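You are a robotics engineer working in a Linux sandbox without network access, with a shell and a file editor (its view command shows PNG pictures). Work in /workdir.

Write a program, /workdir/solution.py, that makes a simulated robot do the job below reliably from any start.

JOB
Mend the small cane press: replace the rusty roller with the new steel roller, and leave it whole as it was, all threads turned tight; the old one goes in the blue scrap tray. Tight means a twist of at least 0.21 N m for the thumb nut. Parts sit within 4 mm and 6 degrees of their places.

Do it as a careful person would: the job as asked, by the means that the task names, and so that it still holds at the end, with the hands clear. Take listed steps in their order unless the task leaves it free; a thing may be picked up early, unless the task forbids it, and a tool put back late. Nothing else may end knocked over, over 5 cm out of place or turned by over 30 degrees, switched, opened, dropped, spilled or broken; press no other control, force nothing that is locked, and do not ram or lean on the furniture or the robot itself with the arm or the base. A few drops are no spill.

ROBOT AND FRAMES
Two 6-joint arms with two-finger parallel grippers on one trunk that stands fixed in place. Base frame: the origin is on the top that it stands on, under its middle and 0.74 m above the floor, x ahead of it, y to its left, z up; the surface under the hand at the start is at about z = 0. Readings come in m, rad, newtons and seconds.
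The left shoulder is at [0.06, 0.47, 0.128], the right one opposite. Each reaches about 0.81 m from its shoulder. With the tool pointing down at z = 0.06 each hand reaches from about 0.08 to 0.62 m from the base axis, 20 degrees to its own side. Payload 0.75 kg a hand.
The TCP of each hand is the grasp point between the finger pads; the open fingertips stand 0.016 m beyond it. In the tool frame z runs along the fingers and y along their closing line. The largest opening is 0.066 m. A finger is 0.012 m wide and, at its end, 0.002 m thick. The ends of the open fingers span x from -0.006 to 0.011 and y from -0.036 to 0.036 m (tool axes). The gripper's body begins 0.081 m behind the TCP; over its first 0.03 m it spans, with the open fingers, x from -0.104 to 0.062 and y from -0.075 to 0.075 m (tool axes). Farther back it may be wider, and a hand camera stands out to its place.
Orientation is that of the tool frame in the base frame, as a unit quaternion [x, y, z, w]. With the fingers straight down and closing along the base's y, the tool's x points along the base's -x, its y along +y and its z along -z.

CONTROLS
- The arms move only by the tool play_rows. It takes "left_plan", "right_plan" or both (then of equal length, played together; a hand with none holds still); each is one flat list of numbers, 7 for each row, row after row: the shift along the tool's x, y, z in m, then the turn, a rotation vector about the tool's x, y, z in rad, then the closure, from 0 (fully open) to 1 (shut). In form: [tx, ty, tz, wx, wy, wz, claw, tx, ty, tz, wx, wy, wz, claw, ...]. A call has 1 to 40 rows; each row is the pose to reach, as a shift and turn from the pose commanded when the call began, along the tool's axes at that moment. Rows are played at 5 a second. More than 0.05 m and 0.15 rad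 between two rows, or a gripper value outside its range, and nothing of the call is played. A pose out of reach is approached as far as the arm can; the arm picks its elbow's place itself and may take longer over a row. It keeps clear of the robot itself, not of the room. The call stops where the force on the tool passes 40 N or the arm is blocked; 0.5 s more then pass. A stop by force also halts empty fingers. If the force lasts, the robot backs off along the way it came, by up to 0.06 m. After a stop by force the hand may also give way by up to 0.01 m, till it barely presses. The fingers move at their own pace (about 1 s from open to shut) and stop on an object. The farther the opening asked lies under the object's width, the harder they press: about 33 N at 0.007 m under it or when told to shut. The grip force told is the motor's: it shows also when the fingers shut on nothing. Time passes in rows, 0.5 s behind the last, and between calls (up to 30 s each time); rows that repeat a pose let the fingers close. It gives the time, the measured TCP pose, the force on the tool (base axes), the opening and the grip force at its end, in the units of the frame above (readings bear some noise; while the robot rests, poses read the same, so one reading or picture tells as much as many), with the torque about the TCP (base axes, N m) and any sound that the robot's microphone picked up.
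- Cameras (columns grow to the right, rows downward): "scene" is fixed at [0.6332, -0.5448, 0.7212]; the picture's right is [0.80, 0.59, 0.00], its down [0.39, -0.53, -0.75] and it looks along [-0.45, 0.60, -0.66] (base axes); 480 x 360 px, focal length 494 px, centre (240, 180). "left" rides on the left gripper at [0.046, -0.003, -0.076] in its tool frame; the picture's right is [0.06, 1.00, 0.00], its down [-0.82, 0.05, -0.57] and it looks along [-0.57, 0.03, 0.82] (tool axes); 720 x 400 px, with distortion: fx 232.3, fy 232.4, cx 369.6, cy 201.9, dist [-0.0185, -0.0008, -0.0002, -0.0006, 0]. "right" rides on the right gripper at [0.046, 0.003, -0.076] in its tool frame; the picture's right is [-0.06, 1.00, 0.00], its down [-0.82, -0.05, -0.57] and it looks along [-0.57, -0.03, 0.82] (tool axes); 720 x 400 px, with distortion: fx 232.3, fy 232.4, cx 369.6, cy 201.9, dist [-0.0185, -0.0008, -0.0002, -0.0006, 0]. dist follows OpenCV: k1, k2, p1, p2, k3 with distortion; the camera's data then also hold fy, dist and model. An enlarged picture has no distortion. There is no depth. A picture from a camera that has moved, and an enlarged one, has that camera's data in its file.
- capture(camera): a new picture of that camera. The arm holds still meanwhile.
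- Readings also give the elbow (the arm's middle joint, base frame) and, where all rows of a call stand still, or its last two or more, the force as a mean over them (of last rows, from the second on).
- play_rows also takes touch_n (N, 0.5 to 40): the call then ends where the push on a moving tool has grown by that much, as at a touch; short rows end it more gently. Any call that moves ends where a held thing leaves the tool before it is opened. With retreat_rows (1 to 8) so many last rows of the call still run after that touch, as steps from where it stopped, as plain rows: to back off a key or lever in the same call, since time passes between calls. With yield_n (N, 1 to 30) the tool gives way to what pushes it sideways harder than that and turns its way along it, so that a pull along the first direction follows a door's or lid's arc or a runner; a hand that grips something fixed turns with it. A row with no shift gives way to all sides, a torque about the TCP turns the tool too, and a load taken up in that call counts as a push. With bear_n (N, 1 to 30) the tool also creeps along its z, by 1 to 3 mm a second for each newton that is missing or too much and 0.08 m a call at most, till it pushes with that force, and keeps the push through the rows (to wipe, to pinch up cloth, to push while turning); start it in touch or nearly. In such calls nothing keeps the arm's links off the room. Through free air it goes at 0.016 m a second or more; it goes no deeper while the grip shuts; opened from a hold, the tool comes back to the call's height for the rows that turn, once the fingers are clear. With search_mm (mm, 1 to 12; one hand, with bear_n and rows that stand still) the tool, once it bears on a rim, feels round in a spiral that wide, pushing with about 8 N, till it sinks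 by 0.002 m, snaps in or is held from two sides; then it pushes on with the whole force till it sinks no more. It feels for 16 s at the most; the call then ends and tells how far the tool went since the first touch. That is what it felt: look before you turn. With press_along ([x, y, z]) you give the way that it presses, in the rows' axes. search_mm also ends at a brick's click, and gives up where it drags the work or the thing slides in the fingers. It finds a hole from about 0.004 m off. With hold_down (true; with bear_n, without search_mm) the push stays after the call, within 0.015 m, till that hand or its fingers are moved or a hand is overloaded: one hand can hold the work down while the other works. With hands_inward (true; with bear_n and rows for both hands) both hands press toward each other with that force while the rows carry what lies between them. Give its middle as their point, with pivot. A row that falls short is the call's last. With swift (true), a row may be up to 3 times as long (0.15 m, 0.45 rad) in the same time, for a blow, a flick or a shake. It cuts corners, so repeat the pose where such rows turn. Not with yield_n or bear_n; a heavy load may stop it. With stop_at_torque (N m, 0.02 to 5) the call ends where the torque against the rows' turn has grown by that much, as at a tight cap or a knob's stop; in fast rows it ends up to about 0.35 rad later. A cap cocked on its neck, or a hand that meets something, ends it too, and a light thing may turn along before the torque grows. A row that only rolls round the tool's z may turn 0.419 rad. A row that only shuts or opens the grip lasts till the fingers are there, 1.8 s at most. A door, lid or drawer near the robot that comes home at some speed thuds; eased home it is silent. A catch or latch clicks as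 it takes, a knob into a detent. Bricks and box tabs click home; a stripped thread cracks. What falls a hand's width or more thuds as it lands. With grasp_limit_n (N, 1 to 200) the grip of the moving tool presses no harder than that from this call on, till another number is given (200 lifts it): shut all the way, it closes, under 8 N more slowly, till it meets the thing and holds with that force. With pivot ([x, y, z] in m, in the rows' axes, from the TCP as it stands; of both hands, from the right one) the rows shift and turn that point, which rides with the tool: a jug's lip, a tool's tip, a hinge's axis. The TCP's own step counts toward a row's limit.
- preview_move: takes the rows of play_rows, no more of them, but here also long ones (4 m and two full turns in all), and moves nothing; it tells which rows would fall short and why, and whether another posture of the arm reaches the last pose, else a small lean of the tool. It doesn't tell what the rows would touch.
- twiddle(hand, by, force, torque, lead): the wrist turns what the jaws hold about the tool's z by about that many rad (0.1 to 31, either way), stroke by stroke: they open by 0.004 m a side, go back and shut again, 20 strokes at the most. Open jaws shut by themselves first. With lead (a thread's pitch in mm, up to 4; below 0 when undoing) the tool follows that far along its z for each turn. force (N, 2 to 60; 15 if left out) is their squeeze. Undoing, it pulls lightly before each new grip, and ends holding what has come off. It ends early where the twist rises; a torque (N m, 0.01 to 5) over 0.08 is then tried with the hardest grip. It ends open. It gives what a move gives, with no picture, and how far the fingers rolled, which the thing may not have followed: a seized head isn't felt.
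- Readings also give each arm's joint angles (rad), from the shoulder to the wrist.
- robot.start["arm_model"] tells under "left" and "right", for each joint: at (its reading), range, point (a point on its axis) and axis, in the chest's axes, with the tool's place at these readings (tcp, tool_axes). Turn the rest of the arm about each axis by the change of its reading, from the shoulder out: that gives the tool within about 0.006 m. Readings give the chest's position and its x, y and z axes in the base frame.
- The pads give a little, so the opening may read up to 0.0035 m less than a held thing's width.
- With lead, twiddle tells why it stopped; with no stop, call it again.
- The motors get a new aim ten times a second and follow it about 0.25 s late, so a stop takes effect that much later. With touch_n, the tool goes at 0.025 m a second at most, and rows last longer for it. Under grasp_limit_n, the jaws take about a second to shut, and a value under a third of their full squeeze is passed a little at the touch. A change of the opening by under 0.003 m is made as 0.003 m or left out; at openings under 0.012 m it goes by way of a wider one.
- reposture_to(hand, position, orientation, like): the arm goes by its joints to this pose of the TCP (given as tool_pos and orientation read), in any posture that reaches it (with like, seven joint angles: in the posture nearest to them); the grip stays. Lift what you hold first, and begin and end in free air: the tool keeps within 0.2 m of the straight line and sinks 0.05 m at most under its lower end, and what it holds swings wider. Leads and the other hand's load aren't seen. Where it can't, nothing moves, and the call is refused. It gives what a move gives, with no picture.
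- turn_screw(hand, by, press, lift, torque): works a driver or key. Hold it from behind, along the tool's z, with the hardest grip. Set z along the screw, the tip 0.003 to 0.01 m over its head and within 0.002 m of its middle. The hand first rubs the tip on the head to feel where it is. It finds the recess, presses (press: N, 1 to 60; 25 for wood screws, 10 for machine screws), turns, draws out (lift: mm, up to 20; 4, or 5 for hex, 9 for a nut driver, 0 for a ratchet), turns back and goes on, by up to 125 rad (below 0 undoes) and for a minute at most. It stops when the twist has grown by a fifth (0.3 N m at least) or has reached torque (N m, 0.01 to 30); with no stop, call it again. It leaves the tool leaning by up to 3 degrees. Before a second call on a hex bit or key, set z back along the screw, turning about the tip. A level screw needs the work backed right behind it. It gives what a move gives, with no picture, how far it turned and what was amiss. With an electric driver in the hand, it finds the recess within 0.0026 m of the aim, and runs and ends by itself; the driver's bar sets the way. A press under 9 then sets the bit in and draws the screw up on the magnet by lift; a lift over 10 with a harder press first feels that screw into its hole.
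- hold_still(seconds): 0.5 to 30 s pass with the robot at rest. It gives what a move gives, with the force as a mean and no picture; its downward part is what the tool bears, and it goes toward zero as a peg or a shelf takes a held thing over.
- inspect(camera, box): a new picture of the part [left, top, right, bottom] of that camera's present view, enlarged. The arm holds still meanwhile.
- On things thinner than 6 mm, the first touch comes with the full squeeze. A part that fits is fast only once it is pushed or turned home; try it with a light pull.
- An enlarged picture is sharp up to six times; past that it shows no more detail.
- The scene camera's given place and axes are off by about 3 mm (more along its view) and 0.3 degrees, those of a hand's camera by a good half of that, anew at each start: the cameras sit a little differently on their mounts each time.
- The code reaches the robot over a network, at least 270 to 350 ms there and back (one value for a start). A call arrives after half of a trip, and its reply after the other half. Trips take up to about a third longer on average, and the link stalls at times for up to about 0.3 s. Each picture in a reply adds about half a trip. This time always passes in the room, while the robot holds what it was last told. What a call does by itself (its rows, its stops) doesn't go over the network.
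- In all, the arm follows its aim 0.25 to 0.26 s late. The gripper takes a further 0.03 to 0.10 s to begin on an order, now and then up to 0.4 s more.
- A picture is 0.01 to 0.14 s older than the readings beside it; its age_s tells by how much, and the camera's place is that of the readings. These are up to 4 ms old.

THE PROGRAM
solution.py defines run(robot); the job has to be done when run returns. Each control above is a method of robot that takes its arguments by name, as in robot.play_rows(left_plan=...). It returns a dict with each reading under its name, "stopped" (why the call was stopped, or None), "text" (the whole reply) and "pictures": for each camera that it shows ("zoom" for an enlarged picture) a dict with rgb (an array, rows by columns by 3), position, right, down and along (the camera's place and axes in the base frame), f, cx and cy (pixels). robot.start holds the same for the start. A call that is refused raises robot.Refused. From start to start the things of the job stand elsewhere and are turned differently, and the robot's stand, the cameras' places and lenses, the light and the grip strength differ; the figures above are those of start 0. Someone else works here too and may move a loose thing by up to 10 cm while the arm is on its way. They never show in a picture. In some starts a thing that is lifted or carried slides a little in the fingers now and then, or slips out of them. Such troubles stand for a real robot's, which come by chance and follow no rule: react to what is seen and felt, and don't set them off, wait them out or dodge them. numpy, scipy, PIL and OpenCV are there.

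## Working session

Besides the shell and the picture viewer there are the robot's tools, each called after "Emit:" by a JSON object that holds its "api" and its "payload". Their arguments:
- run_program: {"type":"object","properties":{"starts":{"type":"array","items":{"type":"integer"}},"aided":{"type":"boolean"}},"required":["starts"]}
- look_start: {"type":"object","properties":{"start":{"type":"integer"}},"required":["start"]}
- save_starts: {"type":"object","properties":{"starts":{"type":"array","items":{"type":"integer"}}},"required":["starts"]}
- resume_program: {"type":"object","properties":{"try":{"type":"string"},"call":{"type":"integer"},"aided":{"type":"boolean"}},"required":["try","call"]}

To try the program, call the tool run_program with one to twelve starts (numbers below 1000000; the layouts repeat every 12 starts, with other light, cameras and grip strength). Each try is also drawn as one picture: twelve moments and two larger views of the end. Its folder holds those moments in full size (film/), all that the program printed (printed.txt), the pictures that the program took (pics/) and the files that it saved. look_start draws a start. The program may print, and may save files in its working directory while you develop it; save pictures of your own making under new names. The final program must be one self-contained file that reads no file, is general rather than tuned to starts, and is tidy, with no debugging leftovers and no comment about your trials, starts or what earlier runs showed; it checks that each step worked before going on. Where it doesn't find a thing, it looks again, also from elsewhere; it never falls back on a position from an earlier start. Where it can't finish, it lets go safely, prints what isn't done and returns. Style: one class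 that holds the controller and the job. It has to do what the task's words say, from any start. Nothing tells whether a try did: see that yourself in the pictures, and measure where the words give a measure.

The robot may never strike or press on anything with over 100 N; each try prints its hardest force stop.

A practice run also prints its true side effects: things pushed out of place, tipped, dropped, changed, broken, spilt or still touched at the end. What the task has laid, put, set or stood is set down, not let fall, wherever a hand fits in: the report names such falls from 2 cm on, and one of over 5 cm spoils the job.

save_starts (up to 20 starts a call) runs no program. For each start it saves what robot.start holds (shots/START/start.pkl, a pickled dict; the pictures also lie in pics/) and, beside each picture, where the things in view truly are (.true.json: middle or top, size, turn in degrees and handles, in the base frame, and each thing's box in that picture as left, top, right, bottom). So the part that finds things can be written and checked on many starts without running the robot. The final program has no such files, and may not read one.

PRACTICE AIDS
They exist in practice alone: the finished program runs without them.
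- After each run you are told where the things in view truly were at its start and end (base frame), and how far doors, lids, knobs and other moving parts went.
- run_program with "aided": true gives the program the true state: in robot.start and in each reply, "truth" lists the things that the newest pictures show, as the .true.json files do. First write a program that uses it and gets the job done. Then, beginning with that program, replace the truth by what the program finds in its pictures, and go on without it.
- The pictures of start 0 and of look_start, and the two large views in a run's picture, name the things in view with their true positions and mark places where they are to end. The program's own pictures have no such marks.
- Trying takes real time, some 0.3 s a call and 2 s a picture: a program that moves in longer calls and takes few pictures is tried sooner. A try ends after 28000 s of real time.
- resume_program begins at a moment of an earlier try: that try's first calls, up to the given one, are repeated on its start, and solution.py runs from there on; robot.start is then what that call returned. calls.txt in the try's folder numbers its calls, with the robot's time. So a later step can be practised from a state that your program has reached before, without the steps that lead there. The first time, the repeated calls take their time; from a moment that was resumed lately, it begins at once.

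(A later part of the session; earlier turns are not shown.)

```bash
cd /workdir/dev && cat d_arm.py e_ctl.py
```

```text
# ---------------------------------------------------------------- the arms

HANDS, SIDE = ("left", "right"), {"left": 1, "right": -1}
JOINTS = [0, 1, 3, 4, 5, 6]
OPENING, CRUISE, ROLL = 0.066, 0.235, 2.85
DEAD_BAND = np.array([2.3, 17, 4.5, 1.7, 2.3, 2.2]) * 1e-3
JOINT_STEP = np.array([0.08, 0.045, 0.07, 0.1, 0.08, 0.14])


def hand_pose(position, facing, lean=0.0):
    """Fingers down with the camera looking toward facing; a lean makes it look more steeply down."""
    return frame(position) @ turn("z", facing) @ frame(axes=np.diag([-1.0, 1, -1])) @ turn("y", lean)


def facing_of(pose):
    return np.arctan2(-pose[1, 0], -pose[0, 0])


def wrap(angle):
    return (angle + np.pi) % (2 * np.pi) - np.pi


def at_height(pose, height):
    return shift(z=height - pose[2, 3]) @ pose


def between(a, b, share):
    return a @ from_twist(to_twist(inverse(a) @ b) * share)


def make_arm(start, hand):
    model = start["arm_model"][hand]
    chest = frame(start["chest position"], np.array(start["chest axes"]).T)
    axes = np.array(model["axis"])[JOINTS] @ chest[:3, :3].T
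    tool = chest @ frame(model["tcp"], Rotation.from_matrix(np.array(model["tool_axes"]).T).as_matrix())
    arm = Record(at=np.array(model["at"])[JOINTS], points=apply(chest, np.array(model["point"])[JOINTS]), tool=tool,
                 axes=axes / np.linalg.norm(axes, axis=1)[:, None], limits=np.array(model["range"])[JOINTS],
                 slack=np.zeros(6), claw=0.0, seen=None, mounts=[], calibrated=False)
    size = error_basis(arm, arm.at, np.eye(4), 0).shape[1]
    arm.errors, arm.doubt = np.zeros(size), np.eye(size)
    return arm


def chain(arm, angles):
    """Pose of the tool, pose of each joint, and the twist that each joint gives for one rad."""
    pose, joints, twists = np.eye(4), [], []
    for point, axis, turned in zip(arm.points, arm.axes, Rotation.from_rotvec(arm.axes * (angles - arm.at)[:, None]).as_matrix()):
        joints.append(pose @ frame(point))
        twists.append(np.r_[np.cross(joints[-1][:3, 3], pose[:3, :3] @ axis), pose[:3, :3] @ axis])
        pose = pose @ frame(point - turned @ point, turned)
    return pose @ arm.tool, joints, np.array(twists).T


def solve_joints(arm, pose, angles):
    """Joint angles near the given ones that reach a pose, and whether they do so within their ranges."""
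    for _ in range(30):
        tool, _, twists = chain(arm, angles)
        miss, rows = to_twist(inverse(tool) @ pose), adjoint(inverse(tool)) @ twists
        if np.abs(miss).max() < 2e-5:
            return angles, bool(((angles > arm.limits[:, 0] + 0.04) & (angles < arm.limits[:, 1] - 0.04)).all())
        step = np.linalg.solve(rows.T @ rows + 1e-5 * np.eye(6), rows.T @ miss)
        angles = angles + step / max(1, np.abs(step).max() / 0.5)
    return angles, False


def error_basis(arm, angles, mount, load):
    """How each unknown fault of the arm, at one standard deviation, twists the hand's camera in its own frame."""
    tool, joints, twists = chain(arm, angles)
    sag = twists.T @ np.r_[0, 0, -load, np.cross(tool[:3, 3], (0, 0, -load))]
    columns = [np.diag([0.012, 0.012, 0.002, 0.002, 0.002, 0.02]), twists * [0.02, 0.01, 0.01, 0.03, 0.03, 0.03],
               twists * sag * 0.005] + [adjoint(joint) * np.repeat((0.0007, 0.003), 3) for joint in joints]
    return np.hstack([adjoint(inverse(tool @ mount)) @ np.hstack(columns), np.diag(np.repeat((0.0017, 0.003), 3))])


def level(place, lies=(np.eye(4),), height=None):
    """The nearest pose in which a thing rests on a level top, at a given height or at that which it seems to have."""
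    lie = max(lies, key=lambda lie: lie[2, :3] @ place[2, :3])
    ground = place @ inverse(lie)
    return shift(*ground[:2, 3], ground[2, 3] if height is None else height) @ turn("z", heading(ground)) @ lie


def other_hand(hand):
    return HANDS[hand == "left"]


# ---------------------------------------------------------------- the controller and the job

STEPS = (("left", "back nut", "table"), ("right", "front nut", "table"), ("right", "bridge", "table"),
         ("right", "top roller", "rest"), ("left", "rusty roller", "tray"), ("right", "new roller", "press"),
         ("right", "top roller", "press"), ("right", "bridge", "press"), ("right", "front nut", "press"),
         ("left", "back nut", "press"))
NUT_OPENING, PITCH, THREAD = 0.046, 1.25 * MM, 7.5 * MM
TIGHT, TIGHTEN_TO = 0.3, 0.38  # N m as read, of which about 0.05 is friction in the wrist
BEARING, LEANS = 6.0, (0, -12, 12, -24, 24)


class Setback(Exception):
    """A step has not worked out this time."""


class PressMender:
    def __init__(self, robot):
        self.robot, self.start, self.reading = robot, robot.start, robot.start
        self.arms = {hand: make_arm(robot.start, hand) for hand in HANDS}
        self.things, self.palm, self.steps = catalogue(), shape(palm_solids()), list(STEPS)
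        self.parking, self.bare, self.working = {}, None, HANDS[0]
        self.tints = {camera: make_view(picture).table for camera, picture in robot.start["pictures"].items()}
        self.scene_camera = camera_pose(robot.start["pictures"]["scene"])
        for hand, arm in self.arms.items():
            arm.mounts.append(to_twist(inverse(self.read_tool(hand)) @ camera_pose(robot.start["pictures"][hand])))
            arm.to_tool = inverse(self.mount(hand))

    # ------------------------------------------------------------ readings and where the hands truly are

    def call(self, control, **arguments):
        try:
            self.reading = {**self.reading, **getattr(self.robot, control)(**arguments)}
        except self.robot.Refused as refusal:
            raise Setback(f"{control} was refused: {refusal}") from refusal
        return self.reading

    def read_tool(self, hand):
        return frame(self.reading[hand + "_tool_pos"], Rotation.from_quat(self.reading[hand + "_orientation"]).as_matrix())

    def gap(self, hand):
        return self.reading[hand + "_finger_gap"]

    def mount(self, hand):
        return from_twist(np.mean(self.arms[hand].mounts, 0))

    def read_camera(self, hand):
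        """A picture taken since the last move tells the pose more finely than the joints do."""
        arm = self.arms[hand]
        return self.read_tool(hand) @ self.mount(hand) if arm.seen is None else arm.seen

    def joints(self, hand):
        angles = np.array(self.reading[hand + "_joint angles"])[JOINTS]
        return solve_joints(self.arms[hand], self.read_camera(hand) @ inverse(self.mount(hand)), angles)[0]

    def basis(self, hand, angles):
        load = sum(thing.weight for thing in self.things.values() if thing.base == hand)
        return error_basis(self.arms[hand], angles, self.mount(hand), load)

    def camera(self, hand):
        return self.read_camera(hand) @ from_twist(self.basis(hand, self.joints(hand)) @ self.arms[hand].errors)

    def camera_doubt(self, hand):
        basis = self.basis(hand, self.joints(hand))
        return basis @ self.arms[hand].doubt @ basis.T + spread(np.eye(4), 0.4, 0.1)

    def tool(self, hand):
        return self.camera(hand) @ self.arms[hand].to_tool

    def wrist(self, hand):
        """How far the last joint has rolled about the tool's z."""
        arm = self.arms[hand]
        return self.joints(hand)[-1] * np.sign(arm.axes[-1] @ arm.tool[:3, 2])

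    def bearing(self, hand, pose):
        """The way from the shoulder to a place, which is where the hand faces there with its wrist unrolled."""
        return np.arctan2(*(pose[:3, 3] - self.arms[hand].points[0])[1::-1])

    def aim(self, hand, pose, angles):
        """Joint angles at which the tool truly has a pose, and whether it is within reach."""
        arm, mount = self.arms[hand], self.mount(hand)
        for _ in range(2):
            error = from_twist(self.basis(hand, angles) @ arm.errors)
            angles, reached = solve_joints(arm, pose @ inverse(mount @ error @ arm.to_tool), angles)
        return angles, reached

    def eased(self, hand, pose):
        """The pose, with the hand leaning toward the shoulder as far as the arm needs for keeping its elbow bent."""
        arm, bearing = self.arms[hand], self.bearing(hand, pose)
        wrist, axis = apply(inverse(arm.tool), arm.points[4]), np.array([np.sin(bearing), -np.cos(bearing), 0])
        stretch = np.interp(pose[2, 3], (0.19, CRUISE), (0.593, 0.58))
        for lean in np.arange(0, 30, 0.25) * DEG:
            leaning = frame(pose[:3, 3], Rotation.from_rotvec(axis * lean).as_matrix() @ pose[:3, :3])
            if np.linalg.norm(apply(leaning, wrist) - arm.points[1]) < stretch:
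                break
        return leaning

    def reaches(self, hand, pose):
        arm, bearing = self.arms[hand], self.bearing(hand, pose)
        waist, wrist = bearing * arm.axes[0, 2], wrap(bearing - facing_of(pose)) * np.sign(arm.axes[-1] @ arm.tool[:3, 2])
        return np.allclose(self.eased(hand, pose), pose) and self.aim(hand, pose, np.r_[waist, arm.at[1:5], wrist])[1]

    # ------------------------------------------------------------ where the things are

    def place(self, name):
        """Pose of a thing or of a hand's tool; None for a thing that is not found."""
        if name == "table" or name in HANDS:
            return self.tool(name) if name in HANDS else np.eye(4)
        thing = self.things[name]
        base = self.place(thing.base)
        return None if base is None or thing.pose is None else base @ thing.pose

    def note(self, name, base, place):
        self.things[name].base, self.things[name].pose = base, inverse(self.place(base)) @ place

    def riders(self, base):
        return [name for name, thing in self.things.items() if thing.base == base]

    def taken(self, name, place):
        """Whether another thing of the same kind is known to be at a place."""
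        alike = [self.place(other) for other, thing in self.things.items()
                 if other != name and thing.kind == self.things[name].kind and not thing.lost]
        return any(pose is not None and np.linalg.norm((pose - place)[:3, 3]) < 0.02 for pose in alike)

    def body(self, name):
        """A thing's shape together with all that sits in it."""
        solids = [solid for rider in self.riders(name) for solid in moved(self.things[rider].solids, self.things[rider].pose)]
        return shape(self.things[name].solids + solids) if solids else self.things[name].shape

    def surroundings(self, *left_out):
        """Shapes and poses of all known things but some and what sits in these."""
        known = [(thing.shape, self.place(name)) for name, thing in self.things.items()
                 if name not in left_out and thing.base not in left_out and not thing.lost]
        return [(body, place) for body, place in known if place is not None]

    # ------------------------------------------------------------ moving

    def send(self, hand, commands, touching=False, **options):
        """Plays joint angles as rows, and keeps account of how far the command then leads each joint."""
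        arm, start = self.arms[hand], self.joints(hand)
        origin = inverse(chain(arm, start + arm.slack)[0])
        rows = [[*to_twist(origin @ chain(arm, angles)[0]), arm.claw] for angles in commands]
        reply = self.call("play_rows", **{hand + "_plan": np.ravel(rows).tolist()}, **options)
        arm.seen = None
        ended = self.joints(hand)
        arm.slack = commands[-1] - ended
        if reply["stopped"] or "out of reach" in reply["text"]:
            arm.slack = np.zeros(6)
        elif not touching:
            trust = np.interp(np.abs(ended - start), (0.002, 0.004, 0.05), (0, 0.4, 1))
            usual = np.sign(commands[-1] - commands[-min(len(commands), 6)] + (ended - start) * 0.01) * DEAD_BAND
            arm.slack += trust * (usual - arm.slack)
        return reply

    def play(self, hand, poses, hold=1, **options):
        """Takes the tool through true poses, no joint too fast and each led by its dead band the way that it goes."""
        arm, commands = self.arms[hand], []
        angles = turning = self.joints(hand)
        slack = np.clip(arm.slack, -DEAD_BAND - 0.004, DEAD_BAND + 0.004)
        for pose in poses:
            before, (angles, reached) = angles, self.aim(hand, self.eased(hand, pose), angles)
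            if not reached:
                raise Setback(f"the {hand} hand cannot reach {pose[:3, 3].round(3)}")
            going = np.abs(angles - turning) > 0.0012
            slack = np.where(going, np.sign(angles - turning) * DEAD_BAND, slack)
            turning = np.where(going, angles, turning)
            commands += list(np.linspace(before, angles, int(np.abs((angles - before) / JOINT_STEP).max()) + 2)[1:] + slack)
        commands = np.array(commands + commands[-1:] * hold)
        for part in np.array_split(commands, (len(commands) + 39) // 40):
            reply = self.send(hand, part, **options)
            if reply["stopped"]:
                raise Setback(f"the {hand} hand {reply['stopped']}")

    def move(self, hand, pose, pace=0.025, **options):
        """A straight move of pace metres a row at most."""
        start = self.tool(hand)
        twist = to_twist(inverse(start) @ pose)
        count = int(np.ceil(max(np.linalg.norm(twist[:3]) / pace, np.linalg.norm(twist[3:]) / min(4.4 * pace, 0.11), 1)))
        self.play(hand, [between(start, pose, (k + 1) / count) for k in range(count)], **options)

    def rise(self, hand, height=CRUISE):
        tool = self.tool(hand)
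        if tool[2, 3] < height - 0.012:
            self.move(hand, at_height(tool, height), 0.015)

    def travel(self, hand, pose):
        """Goes over everything to a high pose, turning the way that keeps the wrist within its range."""
        self.rise(hand)
        start = self.tool(hand)
        facing = self.bearing(hand, start) - self.wrist(hand)
        by = self.bearing(hand, pose) - wrap(self.bearing(hand, pose) - facing_of(pose)) - facing
        if abs(by) > 2.8:
            self.move(hand, hand_pose((start[:3, 3] + pose[:3, 3]) / 2, facing + by / 2))
        self.move(hand, pose)

    def go_home(self, hand):
        home = hand_pose((0.28, 0.55 * SIDE[hand], 0.26), -SIDE[hand] * 90 * DEG)
        if np.linalg.norm((self.tool(hand) - home)[:3, 3]) > 0.04:
            self.travel(hand, home)

    def approach(self, hand, pose):
        """Travels to a pose once the other hand is out of the way."""
        self.go_home(other_hand(hand))
        self.working = hand
        self.travel(hand, pose)

    def hover(self, hand, pose, aside=0.0):
        """Goes high above a pose and a little behind it, where the camera sees it well; aside, it sees past a load."""
        above = at_height(hand_pose(pose[:3, 3], facing_of(pose)), CRUISE)
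        self.approach(hand, min((above @ shift(0.04, side * aside) for side in (1, -1)), key=lambda pose: abs(pose[0, 3] - 0.23)))

    def lift(self, hand, pace):
        """Raises the tool straight up, clear of what it stands between."""
        tool = self.tool(hand)
        self.move(hand, at_height(tool, np.clip(0.21, tool[2, 3], tool[2, 3] + 0.14)), pace)

    def settle(self, hand, pose, within=0.001, height=0.004):
        """Corrects the tool's pose in free air till the friction of the joints leaves it close."""
        for _ in range(6):
            miss = to_twist(inverse(pose) @ self.tool(hand))
            if np.linalg.norm(miss * (1, 1, 0, 0.03, 0.03, 0.06)) < within and abs(miss[2]) < height:
                break
            self.move(hand, pose, 0.01, hold=2)

    def lower(self, hand, pose, beyond=0.0):
        """Lets the tool down to a pose, or beyond, till it bears on something. From step to step the command takes the
        lead that the friction of the joints calls for, which also keeps the tool on its line."""
        lead, height = np.zeros(3), self.tool(hand)[2, 3] - pose[2, 3]
        while height > 0.0015 - beyond:
            wanted = shift(z=max(height - 0.005, -beyond - 0.001)) @ pose
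            self.move(hand, shift(*lead) @ wanted, 0.005, touching=True)
            before, height = height, self.tool(hand)[2, 3] - pose[2, 3]
            if before - height < 0.0012 and (self.reading[hand + "_wrist_force"][2] > BEARING or lead[2] < -0.007):
                break
            lead = np.clip(lead + 0.5 * (wanted - self.tool(hand))[:3, 3], (-0.0025, -0.0025, -0.008), (0.0025, 0.0025, 0))

    def relax(self, hand):
        """Takes the push off the arm where it stands."""
        self.send(hand, [self.joints(hand)] * 2, touching=True)

    def set_fingers(self, hand, opening, **options):
        arm = self.arms[hand]
        arm.claw = float(np.clip(1 - opening / OPENING, 0, 1))
        self.send(hand, [self.joints(hand) + arm.slack] * 2, touching=True, **options)

    def roll_to(self, hand, angle, opening, pace=0.41, **options):
        """Sets the fingers, then rolls the wrist alone, as far as one call goes."""
        arm, start, by = self.arms[hand], self.joints(hand), angle - self.wrist(hand)
        arm.claw = float(np.clip(1 - opening / OPENING, 0, 1))
        rows = [[0, 0, 0, 0, 0, rolled, arm.claw] for rolled in np.linspace(0, by, int(abs(by) / pace) + 2)[:40]]
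        reply = self.call("play_rows", **{hand + "_plan": np.ravel(rows).tolist()}, **options)
        arm.seen = None
        arm.slack = np.zeros(6) if reply["stopped"] else np.r_[(arm.slack + start - self.joints(hand))[:5], 0]
        return reply

    # ------------------------------------------------------------ looking

    def look(self, camera, points=None):
        """An enlarged picture that holds the given points, or else all of the view; its pose is where the camera truly is."""
        whole = self.start["pictures"][camera]
        size = np.array(whole["rgb"].shape[1::-1])
        pixels = np.array([(0, 0), size])
        if points is not None:
            pose = self.camera(camera) if camera in HANDS else self.scene_camera
            lens = Record(f=whole["f"], centre=np.array([whole["cx"], whole["cy"]]))
            pixels = np.clip(project(lens, apply(inverse(pose), points)), 0, size)
        half = size / 2 * np.clip(((np.ptp(pixels, axis=0) + 24) / size).max(), 1 / 6, 0.96)
        middle = np.clip((pixels.min(0) + pixels.max(0)) / 2, half, size - half)
        window = np.r_[middle - half, middle + half].round().astype(int).tolist()
        view = make_view(self.call("inspect", camera=camera, box=window)["pictures"]["zoom"], self.tints[camera])
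        view.camera = camera
        if camera in HANDS:
            arm = self.arms[camera]
            if arm.seen is None:
                arm.mounts.append(to_twist(inverse(self.read_tool(camera)) @ view.pose))
            arm.seen = view.pose
            view.pose, view.doubt = self.camera(camera), self.camera_doubt(camera)
        else:
            view.pose, view.doubt = self.scene_camera @ inverse(camera_pose(whole)) @ view.pose, spread(np.eye(4), 2.5, 0.2)
        return view

    def look_at(self, camera, name, margin=0.0):
        corners = apply(self.place(name), self.body(name).corners)
        return self.look(camera, np.vstack([corners + (x, y, 0) for x in (-margin, margin) for y in (-margin, margin)]))

    def hiding(self, view, *left_out):
        """What may stand before other things in a picture, as shapes with their poses in the camera's frame."""
        scene = self.surroundings(*left_out) + [(shape(finger_solids(self.gap(hand))), self.tool(hand)) for hand in HANDS]
        scene += [(self.palm, self.tool(hand)) for hand in HANDS if hand != view.camera]
        return [(body, inverse(view.pose) @ pose) for body, pose in scene]

    def sight(self, view, name, guesses, millimetres, degrees):
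        """The best fit of a thing to a picture near some guesses, which are unsure by so much along the table's axes."""
        to_camera, body, others, fits = inverse(view.pose), self.body(name), self.hiding(view, name, "tray"), []
        for guess in guesses:
            doubt = carry(to_camera, spread(frame(guess[:3, 3]), millimetres, degrees)) + view.doubt
            found = locate(view, body, to_camera @ guess, doubt, others, 2500 if len(guesses) == 1 else 1200)
            if found and not self.taken(name, view.pose @ found.pose):
                found.place, found.paint = view.pose @ found.pose, painted(view, body, found.pose, self.things[name].paint, others)
                fits.append(found)
        best = max(fits, key=lambda found: found.fit * (1 + found.paint), default=None)
        return best if best and best.fit > 0.3 and best.paint > 0.2 and best.length > 100 else None

    def scan(self, view, name, low, high):
        """Seeks a thing anywhere between two corners of the table."""
        thing, body = self.things[name], self.body(name)
        size = np.ptp(body.corners, axis=0).max()
        turns = np.arange(0, 2 * np.pi / thing.symmetry - 0.01, (12 if size > 0.05 else 30) * DEG)
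        stances = [turn("z", angle) @ lie for lie in thing.lies for angle in turns]
        guesses = sweep(view, body, stances, low, high, self.hiding(view, name, "tray"), min(0.011, size / 6))
        return self.sight(view, name, guesses, (8, 8, 1), (0.2, 0.2, 6))

    def find_fingers(self, hand):
        """Measures where the camera sits on the hand."""
        arm, body = self.arms[hand], shape(finger_solids(self.gap(hand)))
        view = self.look(hand, apply(self.tool(hand), np.array([(x, y, z) for x, z in ((12, 20), (-12, -10)) for y in (-42, 42)]) * MM))
        found = locate(view, body, arm.to_tool, spread(np.eye(4), 1.7, 0.17))
        if found is None or found.fit < 0.5:
            raise Setback(f"the fingers of the {hand} hand are not seen")
        arm.to_tool = found.pose

    def check_press(self, hand):
        """Learns the arm's faults from where the press appears to the hand's camera."""
        arm, view = self.arms[hand], self.look_at(hand, "press")
        guess = inverse(view.pose) @ self.place("press")
        found = locate(view, self.body("press"), guess, 2 * view.doubt + spread(np.eye(4), 0.7, 0.2), self.hiding(view, "press"))
        if found is None or found.fit < 0.5 or found.length < 300:
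            return False
        basis, surprise = self.basis(hand, self.joints(hand)), to_twist(guess @ inverse(found.pose))
        noise = found.covariance / 6 + spread(np.eye(4), 0.15, 0.04)
        gain = arm.doubt @ basis.T @ np.linalg.inv(basis @ arm.doubt @ basis.T + noise)
        arm.errors, arm.doubt = arm.errors + gain @ surprise, arm.doubt - gain @ basis @ arm.doubt
        return True
```

```bash
cd /workdir/dev && cat f_job.py
```

```text
    def check_hold(self, hand, name):
        """Measures how a part sits in the fingers."""
        thing, view = self.things[name], self.look_at(hand, name, 0.008)
        to_tool, others, fits = self.arms[hand].to_tool, self.hiding(view, name), []
        for tilts in ((-2, 2), (-7, 7), (-14, 14, -24, 24)):
            fits += [locate(view, body, to_tool @ turn("y", tilt * DEG) @ thing.pose, spread(to_tool, *thing.play), others)
                     for tilt in tilts for body in (thing.shape, thing.unpainted)]
            found = max(filter(None, fits), key=lambda found: found.fit, default=None)
            if found and found.fit > (0.72 if thing.paint == STEEL else 0.6):
                break
        found = found and locate(view, thing.shape, found.pose, spread(to_tool, 0.3, 0.3), others, 300)
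        if not found or found.fit < 0.4:
            raise Setback(f"the {name} is not seen in the fingers")
        thing.pose = inverse(to_tool) @ found.pose

    def tilt(self, name):
        """By how much a held part is tipped about the closing line of the fingers."""
        upward = self.things[name].pose[:3, 2]
        return np.arctan2(upward[0], -upward[2])

    def askew(self, name):
        """Whether a part sits too badly in the fingers to be fitted."""
        thing = self.things[name]
        return abs(thing.pose[0, 3]) > thing.leeway[0] * MM or abs(self.tilt(name)) > thing.leeway[1] * DEG

    # ------------------------------------------------------------ finding things

    def survey(self):
        """Finds the press, the tray and the rest, and chooses where the nuts and the bridge are to wait."""
        for hand in HANDS:
            self.go_home(hand)
        whole = self.look("scene")
        for name in ("press", "tray", "rest"):
            found = self.scan(whole, name, (0, -0.42), (0.42, 0.42))
            if found:
                self.note(name, "table", level(found.place, height=0))
                found = self.sight(self.look_at("scene", name, 0.01), name, [self.place(name)], (4, 4, 0.3), (0.1, 0.1, 2))
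            if not found or found.fit < 0.45:
                self.things[name].lost = True
                continue
            self.note(name, "table", level(found.place, height=0))
            if name == "press":
                correction = self.place(name) @ inverse(found.place)
                self.scene_camera, whole.pose = correction @ self.scene_camera, correction @ whole.pose
        bare, inside = on_table(whole, whole.bare, TABLE)
        bare = cv2.morphologyEx(np.uint8((bare > 0.5) & inside), cv2.MORPH_CLOSE, np.ones((3, 3), np.uint8))
        self.bare = cv2.distanceTransform(np.pad(bare, 1), cv2.DIST_L2, 5)[1:-1, 1:-1] * CELL
        self.seek_lost(self.working)
        for hand, name, x, y in (("right", "bridge", 115, 0), ("right", "front nut", 105, -130), ("left", "back nut", 105, 130)):
            self.parking[name] = self.free_place(hand, name, self.place("press") @ at(x, y, 0))

    def calibrate(self, hand):
        """Learns the faults of an arm by looking at the press from several sides."""
        side, press, seen = SIDE[hand], self.place("press"), 0
        self.go_home(hand)
        self.set_fingers(hand, OPENING)
        self.find_fingers(hand)
        for (x, y, z), facing in (((0, 90, 255), 90), ((60, 80, 230), 130), ((-20, 80, 230), 50), ((0, 130, 225), 90)):
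            self.approach(hand, hand_pose((press @ at(x, y * side, z))[:3, 3], -side * facing * DEG))
            seen += self.check_press(hand)
        if seen < 2:
            self.things["press"].lost = True
            raise Setback(f"the {hand} hand does not see the press")
        self.arms[hand].calibrated = True

    def note_seen(self, name, base, place):
        """Notes a thing where it is seen, trimmed to the way it must rest there."""
        thing = self.things[name]
        if base in ("table", "tray") and thing.kind != "fixture":
            base = "tray" if (np.abs(apply(inverse(self.place("tray")), place[:3, 3])[:2]) < (0.06, 0.095)).all() else "table"
        self.note(name, base, place if base == "press" else level(place, [np.eye(4)] if base == "rest" else thing.lies))
        thing.lost = False
        if base == "press" and thing.kind == "nut":
            thing.pose = shift(z=max((thing.pose - thing.seat)[2, 3], 0)) @ thing.seat
        elif base == "press" and np.linalg.norm((thing.pose - thing.seat)[:3, 3]) < 0.0035 and thing.pose[2, 2] > np.cos(3 * DEG):
            thing.pose = thing.seat

    def sight_on(self, view, name, base, poses):
        """The best fit of a thing near some poses on a base, which leaves it more or less free."""
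        millimetres = {"press": (0.3, 1.5, 2.5), "rest": (2, 3, 0.7)}.get(base, (6, 6, 1.5))
        degrees = (1.5, 0.3, 0.5) if base == "press" else (0.3, 0.3, 3)
        degrees = (0.5, 0.5, 9) if self.things[name].kind == "nut" else degrees
        return self.sight(view, name, [self.place(base) @ pose for pose in poses], millimetres, degrees)

    def spot(self, hand, name):
        """Brings the place of a thing, and of the base that it is on, up to date as the hand's camera sees them."""
        thing = self.things[name]
        if name == "press":
            self.check_press(hand)
            return
        if thing.base != "table":
            self.spot(hand, thing.base)
        found = self.sight_on(self.look_at(hand, name, 0.015), name, thing.base, [thing.pose])
        if not found:
            thing.lost = True
            raise Setback(f"the {name} is not where it was")
        self.note_seen(name, thing.base, found.place)

    def haunts(self, name):
        """The bases and poses there, other than the table, that a thing may have fallen back to."""
        thing = self.things[name]
        if thing.kind != "fixture":
            yield "press", [shift(z=height) @ thing.seat for height in np.arange(0, thing.entry, 0.007)]
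        if thing.kind == "roller":
            yield "rest", [at(x, 0, thing.notch[2, 3] / MM) for x in (-78, -39, 0, 39, 78)]

    def find_around(self, hand, name, centre):
        """Whether a thing is found from above a point of the table."""
        reach = 0.13 + np.linalg.norm(self.things[name].shape.corners[:, :2], axis=1).max()
        self.hover(hand, hand_pose(centre, self.bearing(hand, frame(centre))), 0.09 if self.riders(hand) else 0)
        view = self.look(hand, np.array([centre + (x, y, 0) for x in (-reach, reach) for y in (-reach, reach)]))
        fits = [(base, self.sight_on(view, name, base, poses)) for base, poses in self.haunts(name)]
        fits = [(base, found) for base, found in fits + [("table", self.scan(view, name, centre[:2] - 0.13, centre[:2] + 0.13))] if found]
        for base, found in sorted(fits, key=lambda entry: -entry[1].fit * (1 + entry[1].paint)):
            closer = self.look(hand, apply(found.place, self.body(name).corners * 1.3))
            found = self.sight_on(closer, name, base, [inverse(self.place(base)) @ found.place])
            if found and found.fit > 0.5:
                self.note_seen(name, base, found.place)
                return True
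        return False

    def seek(self, hand, name):
        """Looks for a thing around where it last was, then all over the table, with each hand on its side."""
        last = self.place(name)
        last = np.array([0.2, 0, 0]) if last is None else last[:3, 3] * (1, 1, 0)
        centres = [last] + [np.array([x, y, 0]) for x in (0.16, 0.32) for y in (-0.36, -0.18, 0, 0.18, 0.36)]
        for seeker in (hand, other_hand(hand)):
            for centre in sorted(centres, key=lambda centre: np.linalg.norm(centre - last)):
                with suppress(Setback):
                    if centre[1] * SIDE[seeker] > -0.12 and self.find_around(seeker, name, centre):
                        return
        raise Setback(f"the {name} is not found")

    def seek_lost(self, hand):
        for name, thing in self.things.items():
            if thing.lost:
                self.seek(hand, name)

    # ------------------------------------------------------------ choosing grips and places

    def room(self, pose, opening, *left_out):
        """How near the hand comes to other things on its way down to a pose."""
        points = apply(pose, hand_points(opening))
        points = np.vstack([points + (0, 0, height) for height in (0, 0.03, 0.06)])
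        return min(clearance(body, place, points) for body, place in self.surroundings(*left_out))

    def ease(self, hand, pose, name, base):
        """How well a pose of the tool suits: it should be within reach, have room and roll the wrist little."""
        room = self.room(pose, self.things[name].width + 0.02, name) if base == "table" else 0
        return 300 * min(room, 0.01) - abs(wrap(self.bearing(hand, pose) - facing_of(pose))) - 100 * (not self.reaches(hand, pose))

    def grips(self, name, leans=(0,)):
        """The poses, in its own frame, in which the tool can hold a part."""
        thing = self.things[name]
        count = max(thing.symmetry, 2)
        return [turn("z", k * 2 * np.pi / count) @ hand_pose(np.multiply(thing.grip, MM), np.pi / 2, lean * DEG)
                for lean in leans for k in range(count)]

    def best_grip(self, hand, name):
        """The easiest grip; a leaning one is second best, as the part then has to be gripped anew for fitting it."""
        thing = self.things[name]

        def merit(grip):
            fitting = self.ease(hand, self.place("press") @ thing.seat @ grip, name, "press") if thing.kind == "roller" else 0
            return self.ease(hand, self.place(name) @ grip, name, thing.base) + 2 * max(fitting, -4) - 8 * abs(grip[2, 0])

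        return max(self.grips(name, LEANS if thing.base == "table" else (0,)), key=merit)

    def free_place(self, hand, name, wished):
        """The bare place nearest to a wished one where a part and the hand that sets it there have room."""
        thing, spots = self.things[name], TABLE[::2, ::2].reshape(-1, 3)
        taken = self.surroundings(name) + [(self.things[other].shape, place) for other, place in self.parking.items() if other != name]
        for spot in spots[np.argsort(np.linalg.norm(spots - wished[:3, 3], axis=1))]:
            for yaw in (0, np.pi / 2):
                place = frame(spot) @ turn("z", heading(wished) + yaw) @ thing.lies[0]
                points = apply(place, thing.shape.corners)
                cells = np.clip(np.round((points - TABLE[0, 0])[:, :2] / CELL).astype(int), 0, np.array(self.bare.shape) - 1)
                if self.bare[tuple(cells.T)].min() < 0.018 or self.bare[tuple(cells.mean(0).astype(int))] < 0.045:
                    continue
                if min(clearance(body, pose, points) for body, pose in taken) > 0.018 and any(
                        self.reaches(hand, shift(z=0.06) @ place @ grip) and self.room(place @ grip, thing.width + 0.02, name) > 0.01
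                        for grip in self.grips(name)):
                    return place
        raise Setback(f"there is no room on the table for the {name}")

    # ------------------------------------------------------------ picking and placing

    def check_grip(self, hand, name):
        if abs(self.gap(hand) - self.things[name].width) > 0.0035:
            self.things[name].lost = True
            raise Setback(f"the fingers did not close on the {name}")

    def pick(self, hand, name):
        thing, grip = self.things[name], self.best_grip(hand, name)
        self.set_fingers(hand, min(thing.width + 0.022, OPENING))
        self.hover(hand, self.place(name) @ grip)
        self.spot(hand, name)
        if thing.base == "press":
            self.move(hand, at_height(self.place(name) @ grip, max(self.place(name)[2, 3] + 0.07, 0.2)))
        self.move(hand, shift(z=0.05) @ self.place(name) @ grip, 0.02)
        self.spot(hand, name)
        pose = self.place(name) @ grip
        self.settle(hand, shift(z=0.043) @ pose, 0.002)
        self.move(hand, pose, 0.006)
        self.settle(hand, pose, 0.0015, 0.002)
        self.set_fingers(hand, 0)
        self.check_grip(hand, name)
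        self.note(name, hand, self.place(name))
        thing.pose = frame(thing.pose[:3, 3] * (1, 0, 1), grip[:3, :3].T)
        self.move(hand, shift(z=0.03) @ self.tool(hand), 0.006)
        self.lift(hand, 0.01)
        self.check_hold(hand, name)

    def goal(self, name, place):
        """The pose of the tool that has a held part at a place."""
        return place @ inverse(self.things[name].pose)

    def bring(self, hand, name, base, poses, entry):
        """Holds a part just above the easiest of some poses on a base, and returns that place."""
        pose = max(poses, key=lambda pose: self.ease(hand, self.goal(name, self.place(base) @ pose), name, base))
        goal, small = lambda: self.goal(name, self.place(base) @ pose), self.things[name].kind == "nut"
        self.hover(hand, goal(), 0 if base == "table" or small else 0.09)
        if base != "table":
            self.spot(hand, base)
        self.move(hand, at_height(goal(), CRUISE))
        self.move(hand, shift(z=entry + 0.016) @ goal(), 0.015)
        if base != "table" and small:
            self.spot(hand, base)
        self.check_hold(hand, name)
        if base == "press" and self.askew(name):
            raise Setback(f"the {name} has slid in the fingers")
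        self.settle(hand, shift(z=entry + 0.005) @ goal(), {"press": 0.0008, "rest": 0.0012}.get(base, 0.003))
        return self.place(base) @ pose

    def enter_slots(self, hand, name, place):
        """Starts a roller between the cheeks; one that catches on a cheek tips in the fingers and would wedge."""
        self.lower(hand, shift(z=self.things[name].entry - 0.011) @ self.goal(name, place))
        self.check_hold(hand, name)
        if self.askew(name):
            raise Setback(f"the {name} has caught on a cheek")

    def let_down(self, hand, name, place, within, radii=()):
        """Lowers a part to a place; where it stands on an edge, it circles under a light push till it sinks."""
        for radius in (0, *radii):
            if radius:
                pressing = at_height(self.goal(name, place), self.tool(hand)[2, 3] - 0.004)
                circle = [shift(radius * np.cos(a), radius * np.sin(a)) @ pressing for a in np.arange(12) * 40 * DEG]
                self.play(hand, circle + [pressing], touching=True)
            self.lower(hand, self.goal(name, place), 0.004)
            if abs((self.place(name) - place)[2, 3]) > within:
                self.check_hold(hand, name)
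            if (self.place(name) - place)[2, 3] < within:
                return
        self.bare[np.linalg.norm(TABLE - place[:3, 3] * (1, 1, 0), axis=2) < 0.03] = 0
        raise Setback(f"the {name} does not go down to its place")

    def set_down(self, hand, name, base, poses, entry):
        thing, place = self.things[name], self.bring(hand, name, base, poses, entry)
        if base != "press":
            self.let_down(hand, name, place, 0.007 if base == "rest" else 0.005)
        elif thing.kind == "roller":
            self.enter_slots(hand, name, place)
            self.let_down(hand, name, place, 0.0035)
        else:
            self.let_down(hand, name, place, 0.003, (0.0015, 0.003, 0.0045))
        self.relax(hand)
        self.note(name, base, place if base in ("press", "rest") else self.place(name))
        self.set_fingers(hand, min(thing.width + 0.018, OPENING))
        self.lift(hand, 0.012)
        self.spot(hand, name)

    # ------------------------------------------------------------ the nuts

    def nut_grip(self, hand, name):
        return hand_pose((self.place(name) @ at(*self.things[name].grip))[:3, 3], facing_of(self.tool(hand)))

    def reach_for_nut(self, hand, name, wrist):
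        """Puts the open fingers around a nut on its stud."""
        above = shift(z=0.04) @ self.nut_grip(hand, name)
        self.set_fingers(hand, NUT_OPENING)
        self.approach(hand, hand_pose(above[:3, 3], self.bearing(hand, above)))
        self.spot(hand, name)
        self.roll_to(hand, wrist, NUT_OPENING)
        self.check_press(hand)
        self.settle(hand, shift(z=0.022) @ self.nut_grip(hand, name), 0.002)
        self.move(hand, self.nut_grip(hand, name), 0.008)

    def regrip_nut(self, hand, name, wrist):
        self.roll_to(hand, wrist, NUT_OPENING)
        self.settle(hand, self.nut_grip(hand, name), 0.0018, 0.0025)

    def turn_nut(self, hand, name, way, **options):
        """Turns the nut as far as the wrist goes, down the thread for way 1 and up for -1; tells whether it was stopped."""
        thing, before = self.things[name], self.wrist(hand)
        stopped = self.roll_to(hand, way * ROLL, 0, **options)["stopped"]
        self.check_grip(hand, name)
        height = (thing.pose - thing.seat)[2, 3] - (self.wrist(hand) - before) / (2 * np.pi) * PITCH
        thing.pose = shift(z=np.clip(height, 0, THREAD)) @ thing.seat
        return bool(stopped)

    def unscrew(self, hand, name):
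        """Undoes a nut stroke by stroke, with a light pull after each, till it comes off."""
        thing = self.things[name]
        thing.tight = False
        self.reach_for_nut(hand, name, ROLL)
        for _ in range(12):
            self.regrip_nut(hand, name, ROLL)
            self.turn_nut(hand, name, -1)
            before = self.tool(hand)
            self.move(hand, shift(z=0.007) @ before, touching=True)
            if (self.tool(hand) - before)[2, 3] > 0.0035:
                break
            self.move(hand, before, touching=True)
        else:
            raise Setback(f"the {name} does not come off")
        thing.base, thing.pose = hand, turn("x", np.pi) @ inverse(at(*thing.grip))
        self.move(hand, shift(z=0.035) @ self.tool(hand), 0.008)
        self.check_hold(hand, name)
        self.roll_to(hand, 0, 0)

    def put_on_stud(self, hand, name):
        """Sets a nut on its stud and starts it on the thread."""
        thing = self.things[name]
        start = shift(z=THREAD) @ thing.seat
        place = self.bring(hand, name, "press", [start @ turn("z", k * 30 * DEG) for k in range(12)], thing.entry - THREAD)
        self.let_down(hand, name, place, 0.003, (0.0015, 0.003, 0.0045))
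        if (self.place(name) - place)[2, 3] < -0.003:
            raise Setback(f"the {name} has missed its stud")
        self.move(hand, shift(z=-0.002) @ self.tool(hand), touching=True)
        thing.base, thing.pose = "press", start
        self.turn_nut(hand, name, 1, pace=0.15, stop_at_torque=0.12)

    def tighten(self, hand, name):
        """Turns a nut that bears in small steps while reading the twist; returns the most that it took."""
        self.regrip_nut(hand, name, 0)
        self.set_fingers(hand, 0)
        twists, means = [0.2, 0.2], [0.2]
        while len(means) < 50 and 0.1 < means[-1] < TIGHTEN_TO:
            step = np.clip((TIGHTEN_TO - means[-1]) / 5, 0.012, 0.03)
            twists.append(self.call("play_rows", **{hand + "_plan": [0, 0, 0, 0, 0, step, 1] * 3})[hand + "_wrist_torque"][2])
            means.append(np.mean(twists[-3:]))
        self.call("play_rows", **{hand + "_plan": [0, 0, 0, 0, 0, 0, 1 - NUT_OPENING / OPENING] * 2})
        self.set_fingers(hand, NUT_OPENING)
        return max(means)

    def screw_down(self, hand, name):
        """Runs a nut down its stud, tightens it, and looks whether it sits on the bridge."""
        thing = self.things[name]
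        if self.gap(hand) > thing.width + 0.005 or self.working != hand:
            self.reach_for_nut(hand, name, -ROLL)
        for _ in range(12):
            self.regrip_nut(hand, name, -ROLL)
            if self.turn_nut(hand, name, 1, pace=0.15, stop_at_torque=0.12) and self.tighten(hand, name) > TIGHT:
                break
        else:
            raise Setback(f"the {name} does not get tight")
        self.move(hand, shift(z=0.04) @ self.tool(hand), 0.01)
        self.spot(hand, name)
        thing.tight = (thing.pose - thing.seat)[2, 3] < 0.002
        if not thing.tight:
            raise Setback(f"the {name} stands too high")

    # ------------------------------------------------------------ the job

    def take(self, hand, name):
        """Takes a part up; one that lies beyond the hand's reach is fetched by the other hand."""
        thing = self.things[name]
        if thing.base == "table" and not self.reaches(hand, self.place(name) @ self.best_grip(hand, name)):
            hand = other_hand(hand)
        if not self.arms[hand].calibrated:
            self.calibrate(hand)
        if thing.kind == "nut" and thing.base == "press":
            self.unscrew(hand, name)
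        else:
            self.pick(hand, name)

    def put(self, hand, name, base):
        thing = self.things[name]
        turns = [turn("z", k * 2 * np.pi / thing.symmetry) for k in range(thing.symmetry)]
        if base == "table":
            self.parking[name] = self.free_place(hand, name, self.parking.get(name, self.place(name)))
            self.set_down(hand, name, base, [self.parking[name] @ turned for turned in turns], 0)
        elif base == "rest":
            self.set_down(hand, name, base, [thing.notch], 0.014)
        elif base == "tray":
            self.set_down(hand, name, base, [turn("z", angle) @ at(0, -3, 4) @ thing.lies[0] for angle in (0, np.pi)], 0.035)
        elif thing.kind == "nut":
            self.put_on_stud(hand, name)
        else:
            self.set_down(hand, name, base, [thing.seat @ turned for turned in turns], thing.entry)

    def is_on(self, name, base):
        """Whether a part is on a base, and in the press also whether it is in its seat or on its thread."""
        thing = self.things[name]
        if thing.base == base == "press":
            return thing.pose is thing.seat or thing.kind == "nut" and (thing.pose - thing.seat)[2, 3] < THREAD + 0.002
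        return thing.base == base

    def advance(self, hand, name, base):
        """Does the next thing that a part needs on its way to a base; tells whether nothing more is needed."""
        thing = self.things[name]
        self.seek_lost(hand)
        if thing.base in HANDS:
            ready = thing.base == hand and not (base == "press" and self.askew(name))
            self.put(thing.base, name, base if ready else thing.shelf)
        elif not self.is_on(name, base):
            self.take(hand, name)
        elif thing.kind == "nut" and base == "press" and not thing.tight:
            self.screw_down(hand, name)
        else:
            return True
        return False

    def recover(self, name):
        """After a setback, finds out whether the part is still held and raises the hand."""
        thing, hand = self.things[name], self.working
        self.send(hand, [self.joints(hand)] * 6, touching=True)
        if thing.base == hand and self.gap(hand) < thing.width - 0.006:
            self.note(name, "table", self.place(name))
            thing.lost = True
        if thing.base != hand:
            self.set_fingers(hand, min(max(self.gap(hand), thing.width) + 0.012, OPENING))
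        self.lift(hand, 0.008)
        if thing.base == hand:
            self.check_hold(hand, name)

    def transfer(self, hand, name, base):
        """Takes a part to its place on a base, going on from whatever a setback has left."""
        problem = None
        for _ in range(20):
            try:
                if problem:
                    self.recover(name)
                    problem = None
                if self.advance(hand, name, base):
                    return
            except Setback as setback:
                problem = setback
        raise problem or Setback(f"the {name} does not stay in its place")

    def mend(self):
        self.survey()
        while self.steps:
            self.transfer(*self.steps[0])
            self.steps.pop(0)
        for hand in HANDS:
            self.go_home(hand)

    def withdraw(self):
        """Sets down whatever is still held and takes the hands away."""
        for hand in (self.working, other_hand(self.working)):
            for name in self.riders(hand):
                for base in (self.things[name].shelf, "table"):
                    with suppress(Setback):
                        if self.things[name].base == hand:
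                            self.lift(hand, 0.008)
                            self.put(hand, name, base)
            with suppress(Setback):
                if self.riders(hand):
                    self.lower(hand, at_height(self.tool(hand), 0.02))
            with suppress(Setback):
                self.set_fingers(hand, min(self.gap(hand) + 0.015, OPENING))
                self.go_home(hand)


def run(robot):
    mender = PressMender(robot)
    try:
        mender.mend()
        print("The press is mended and the rusty roller lies in the scrap tray.")
    except Setback as problem:
        mender.withdraw()
        print(f"Gave up because {problem}. Not done:", ", ".join(f"{name} to the {base}" for _, name, base in mender.steps) or "hands home")
```

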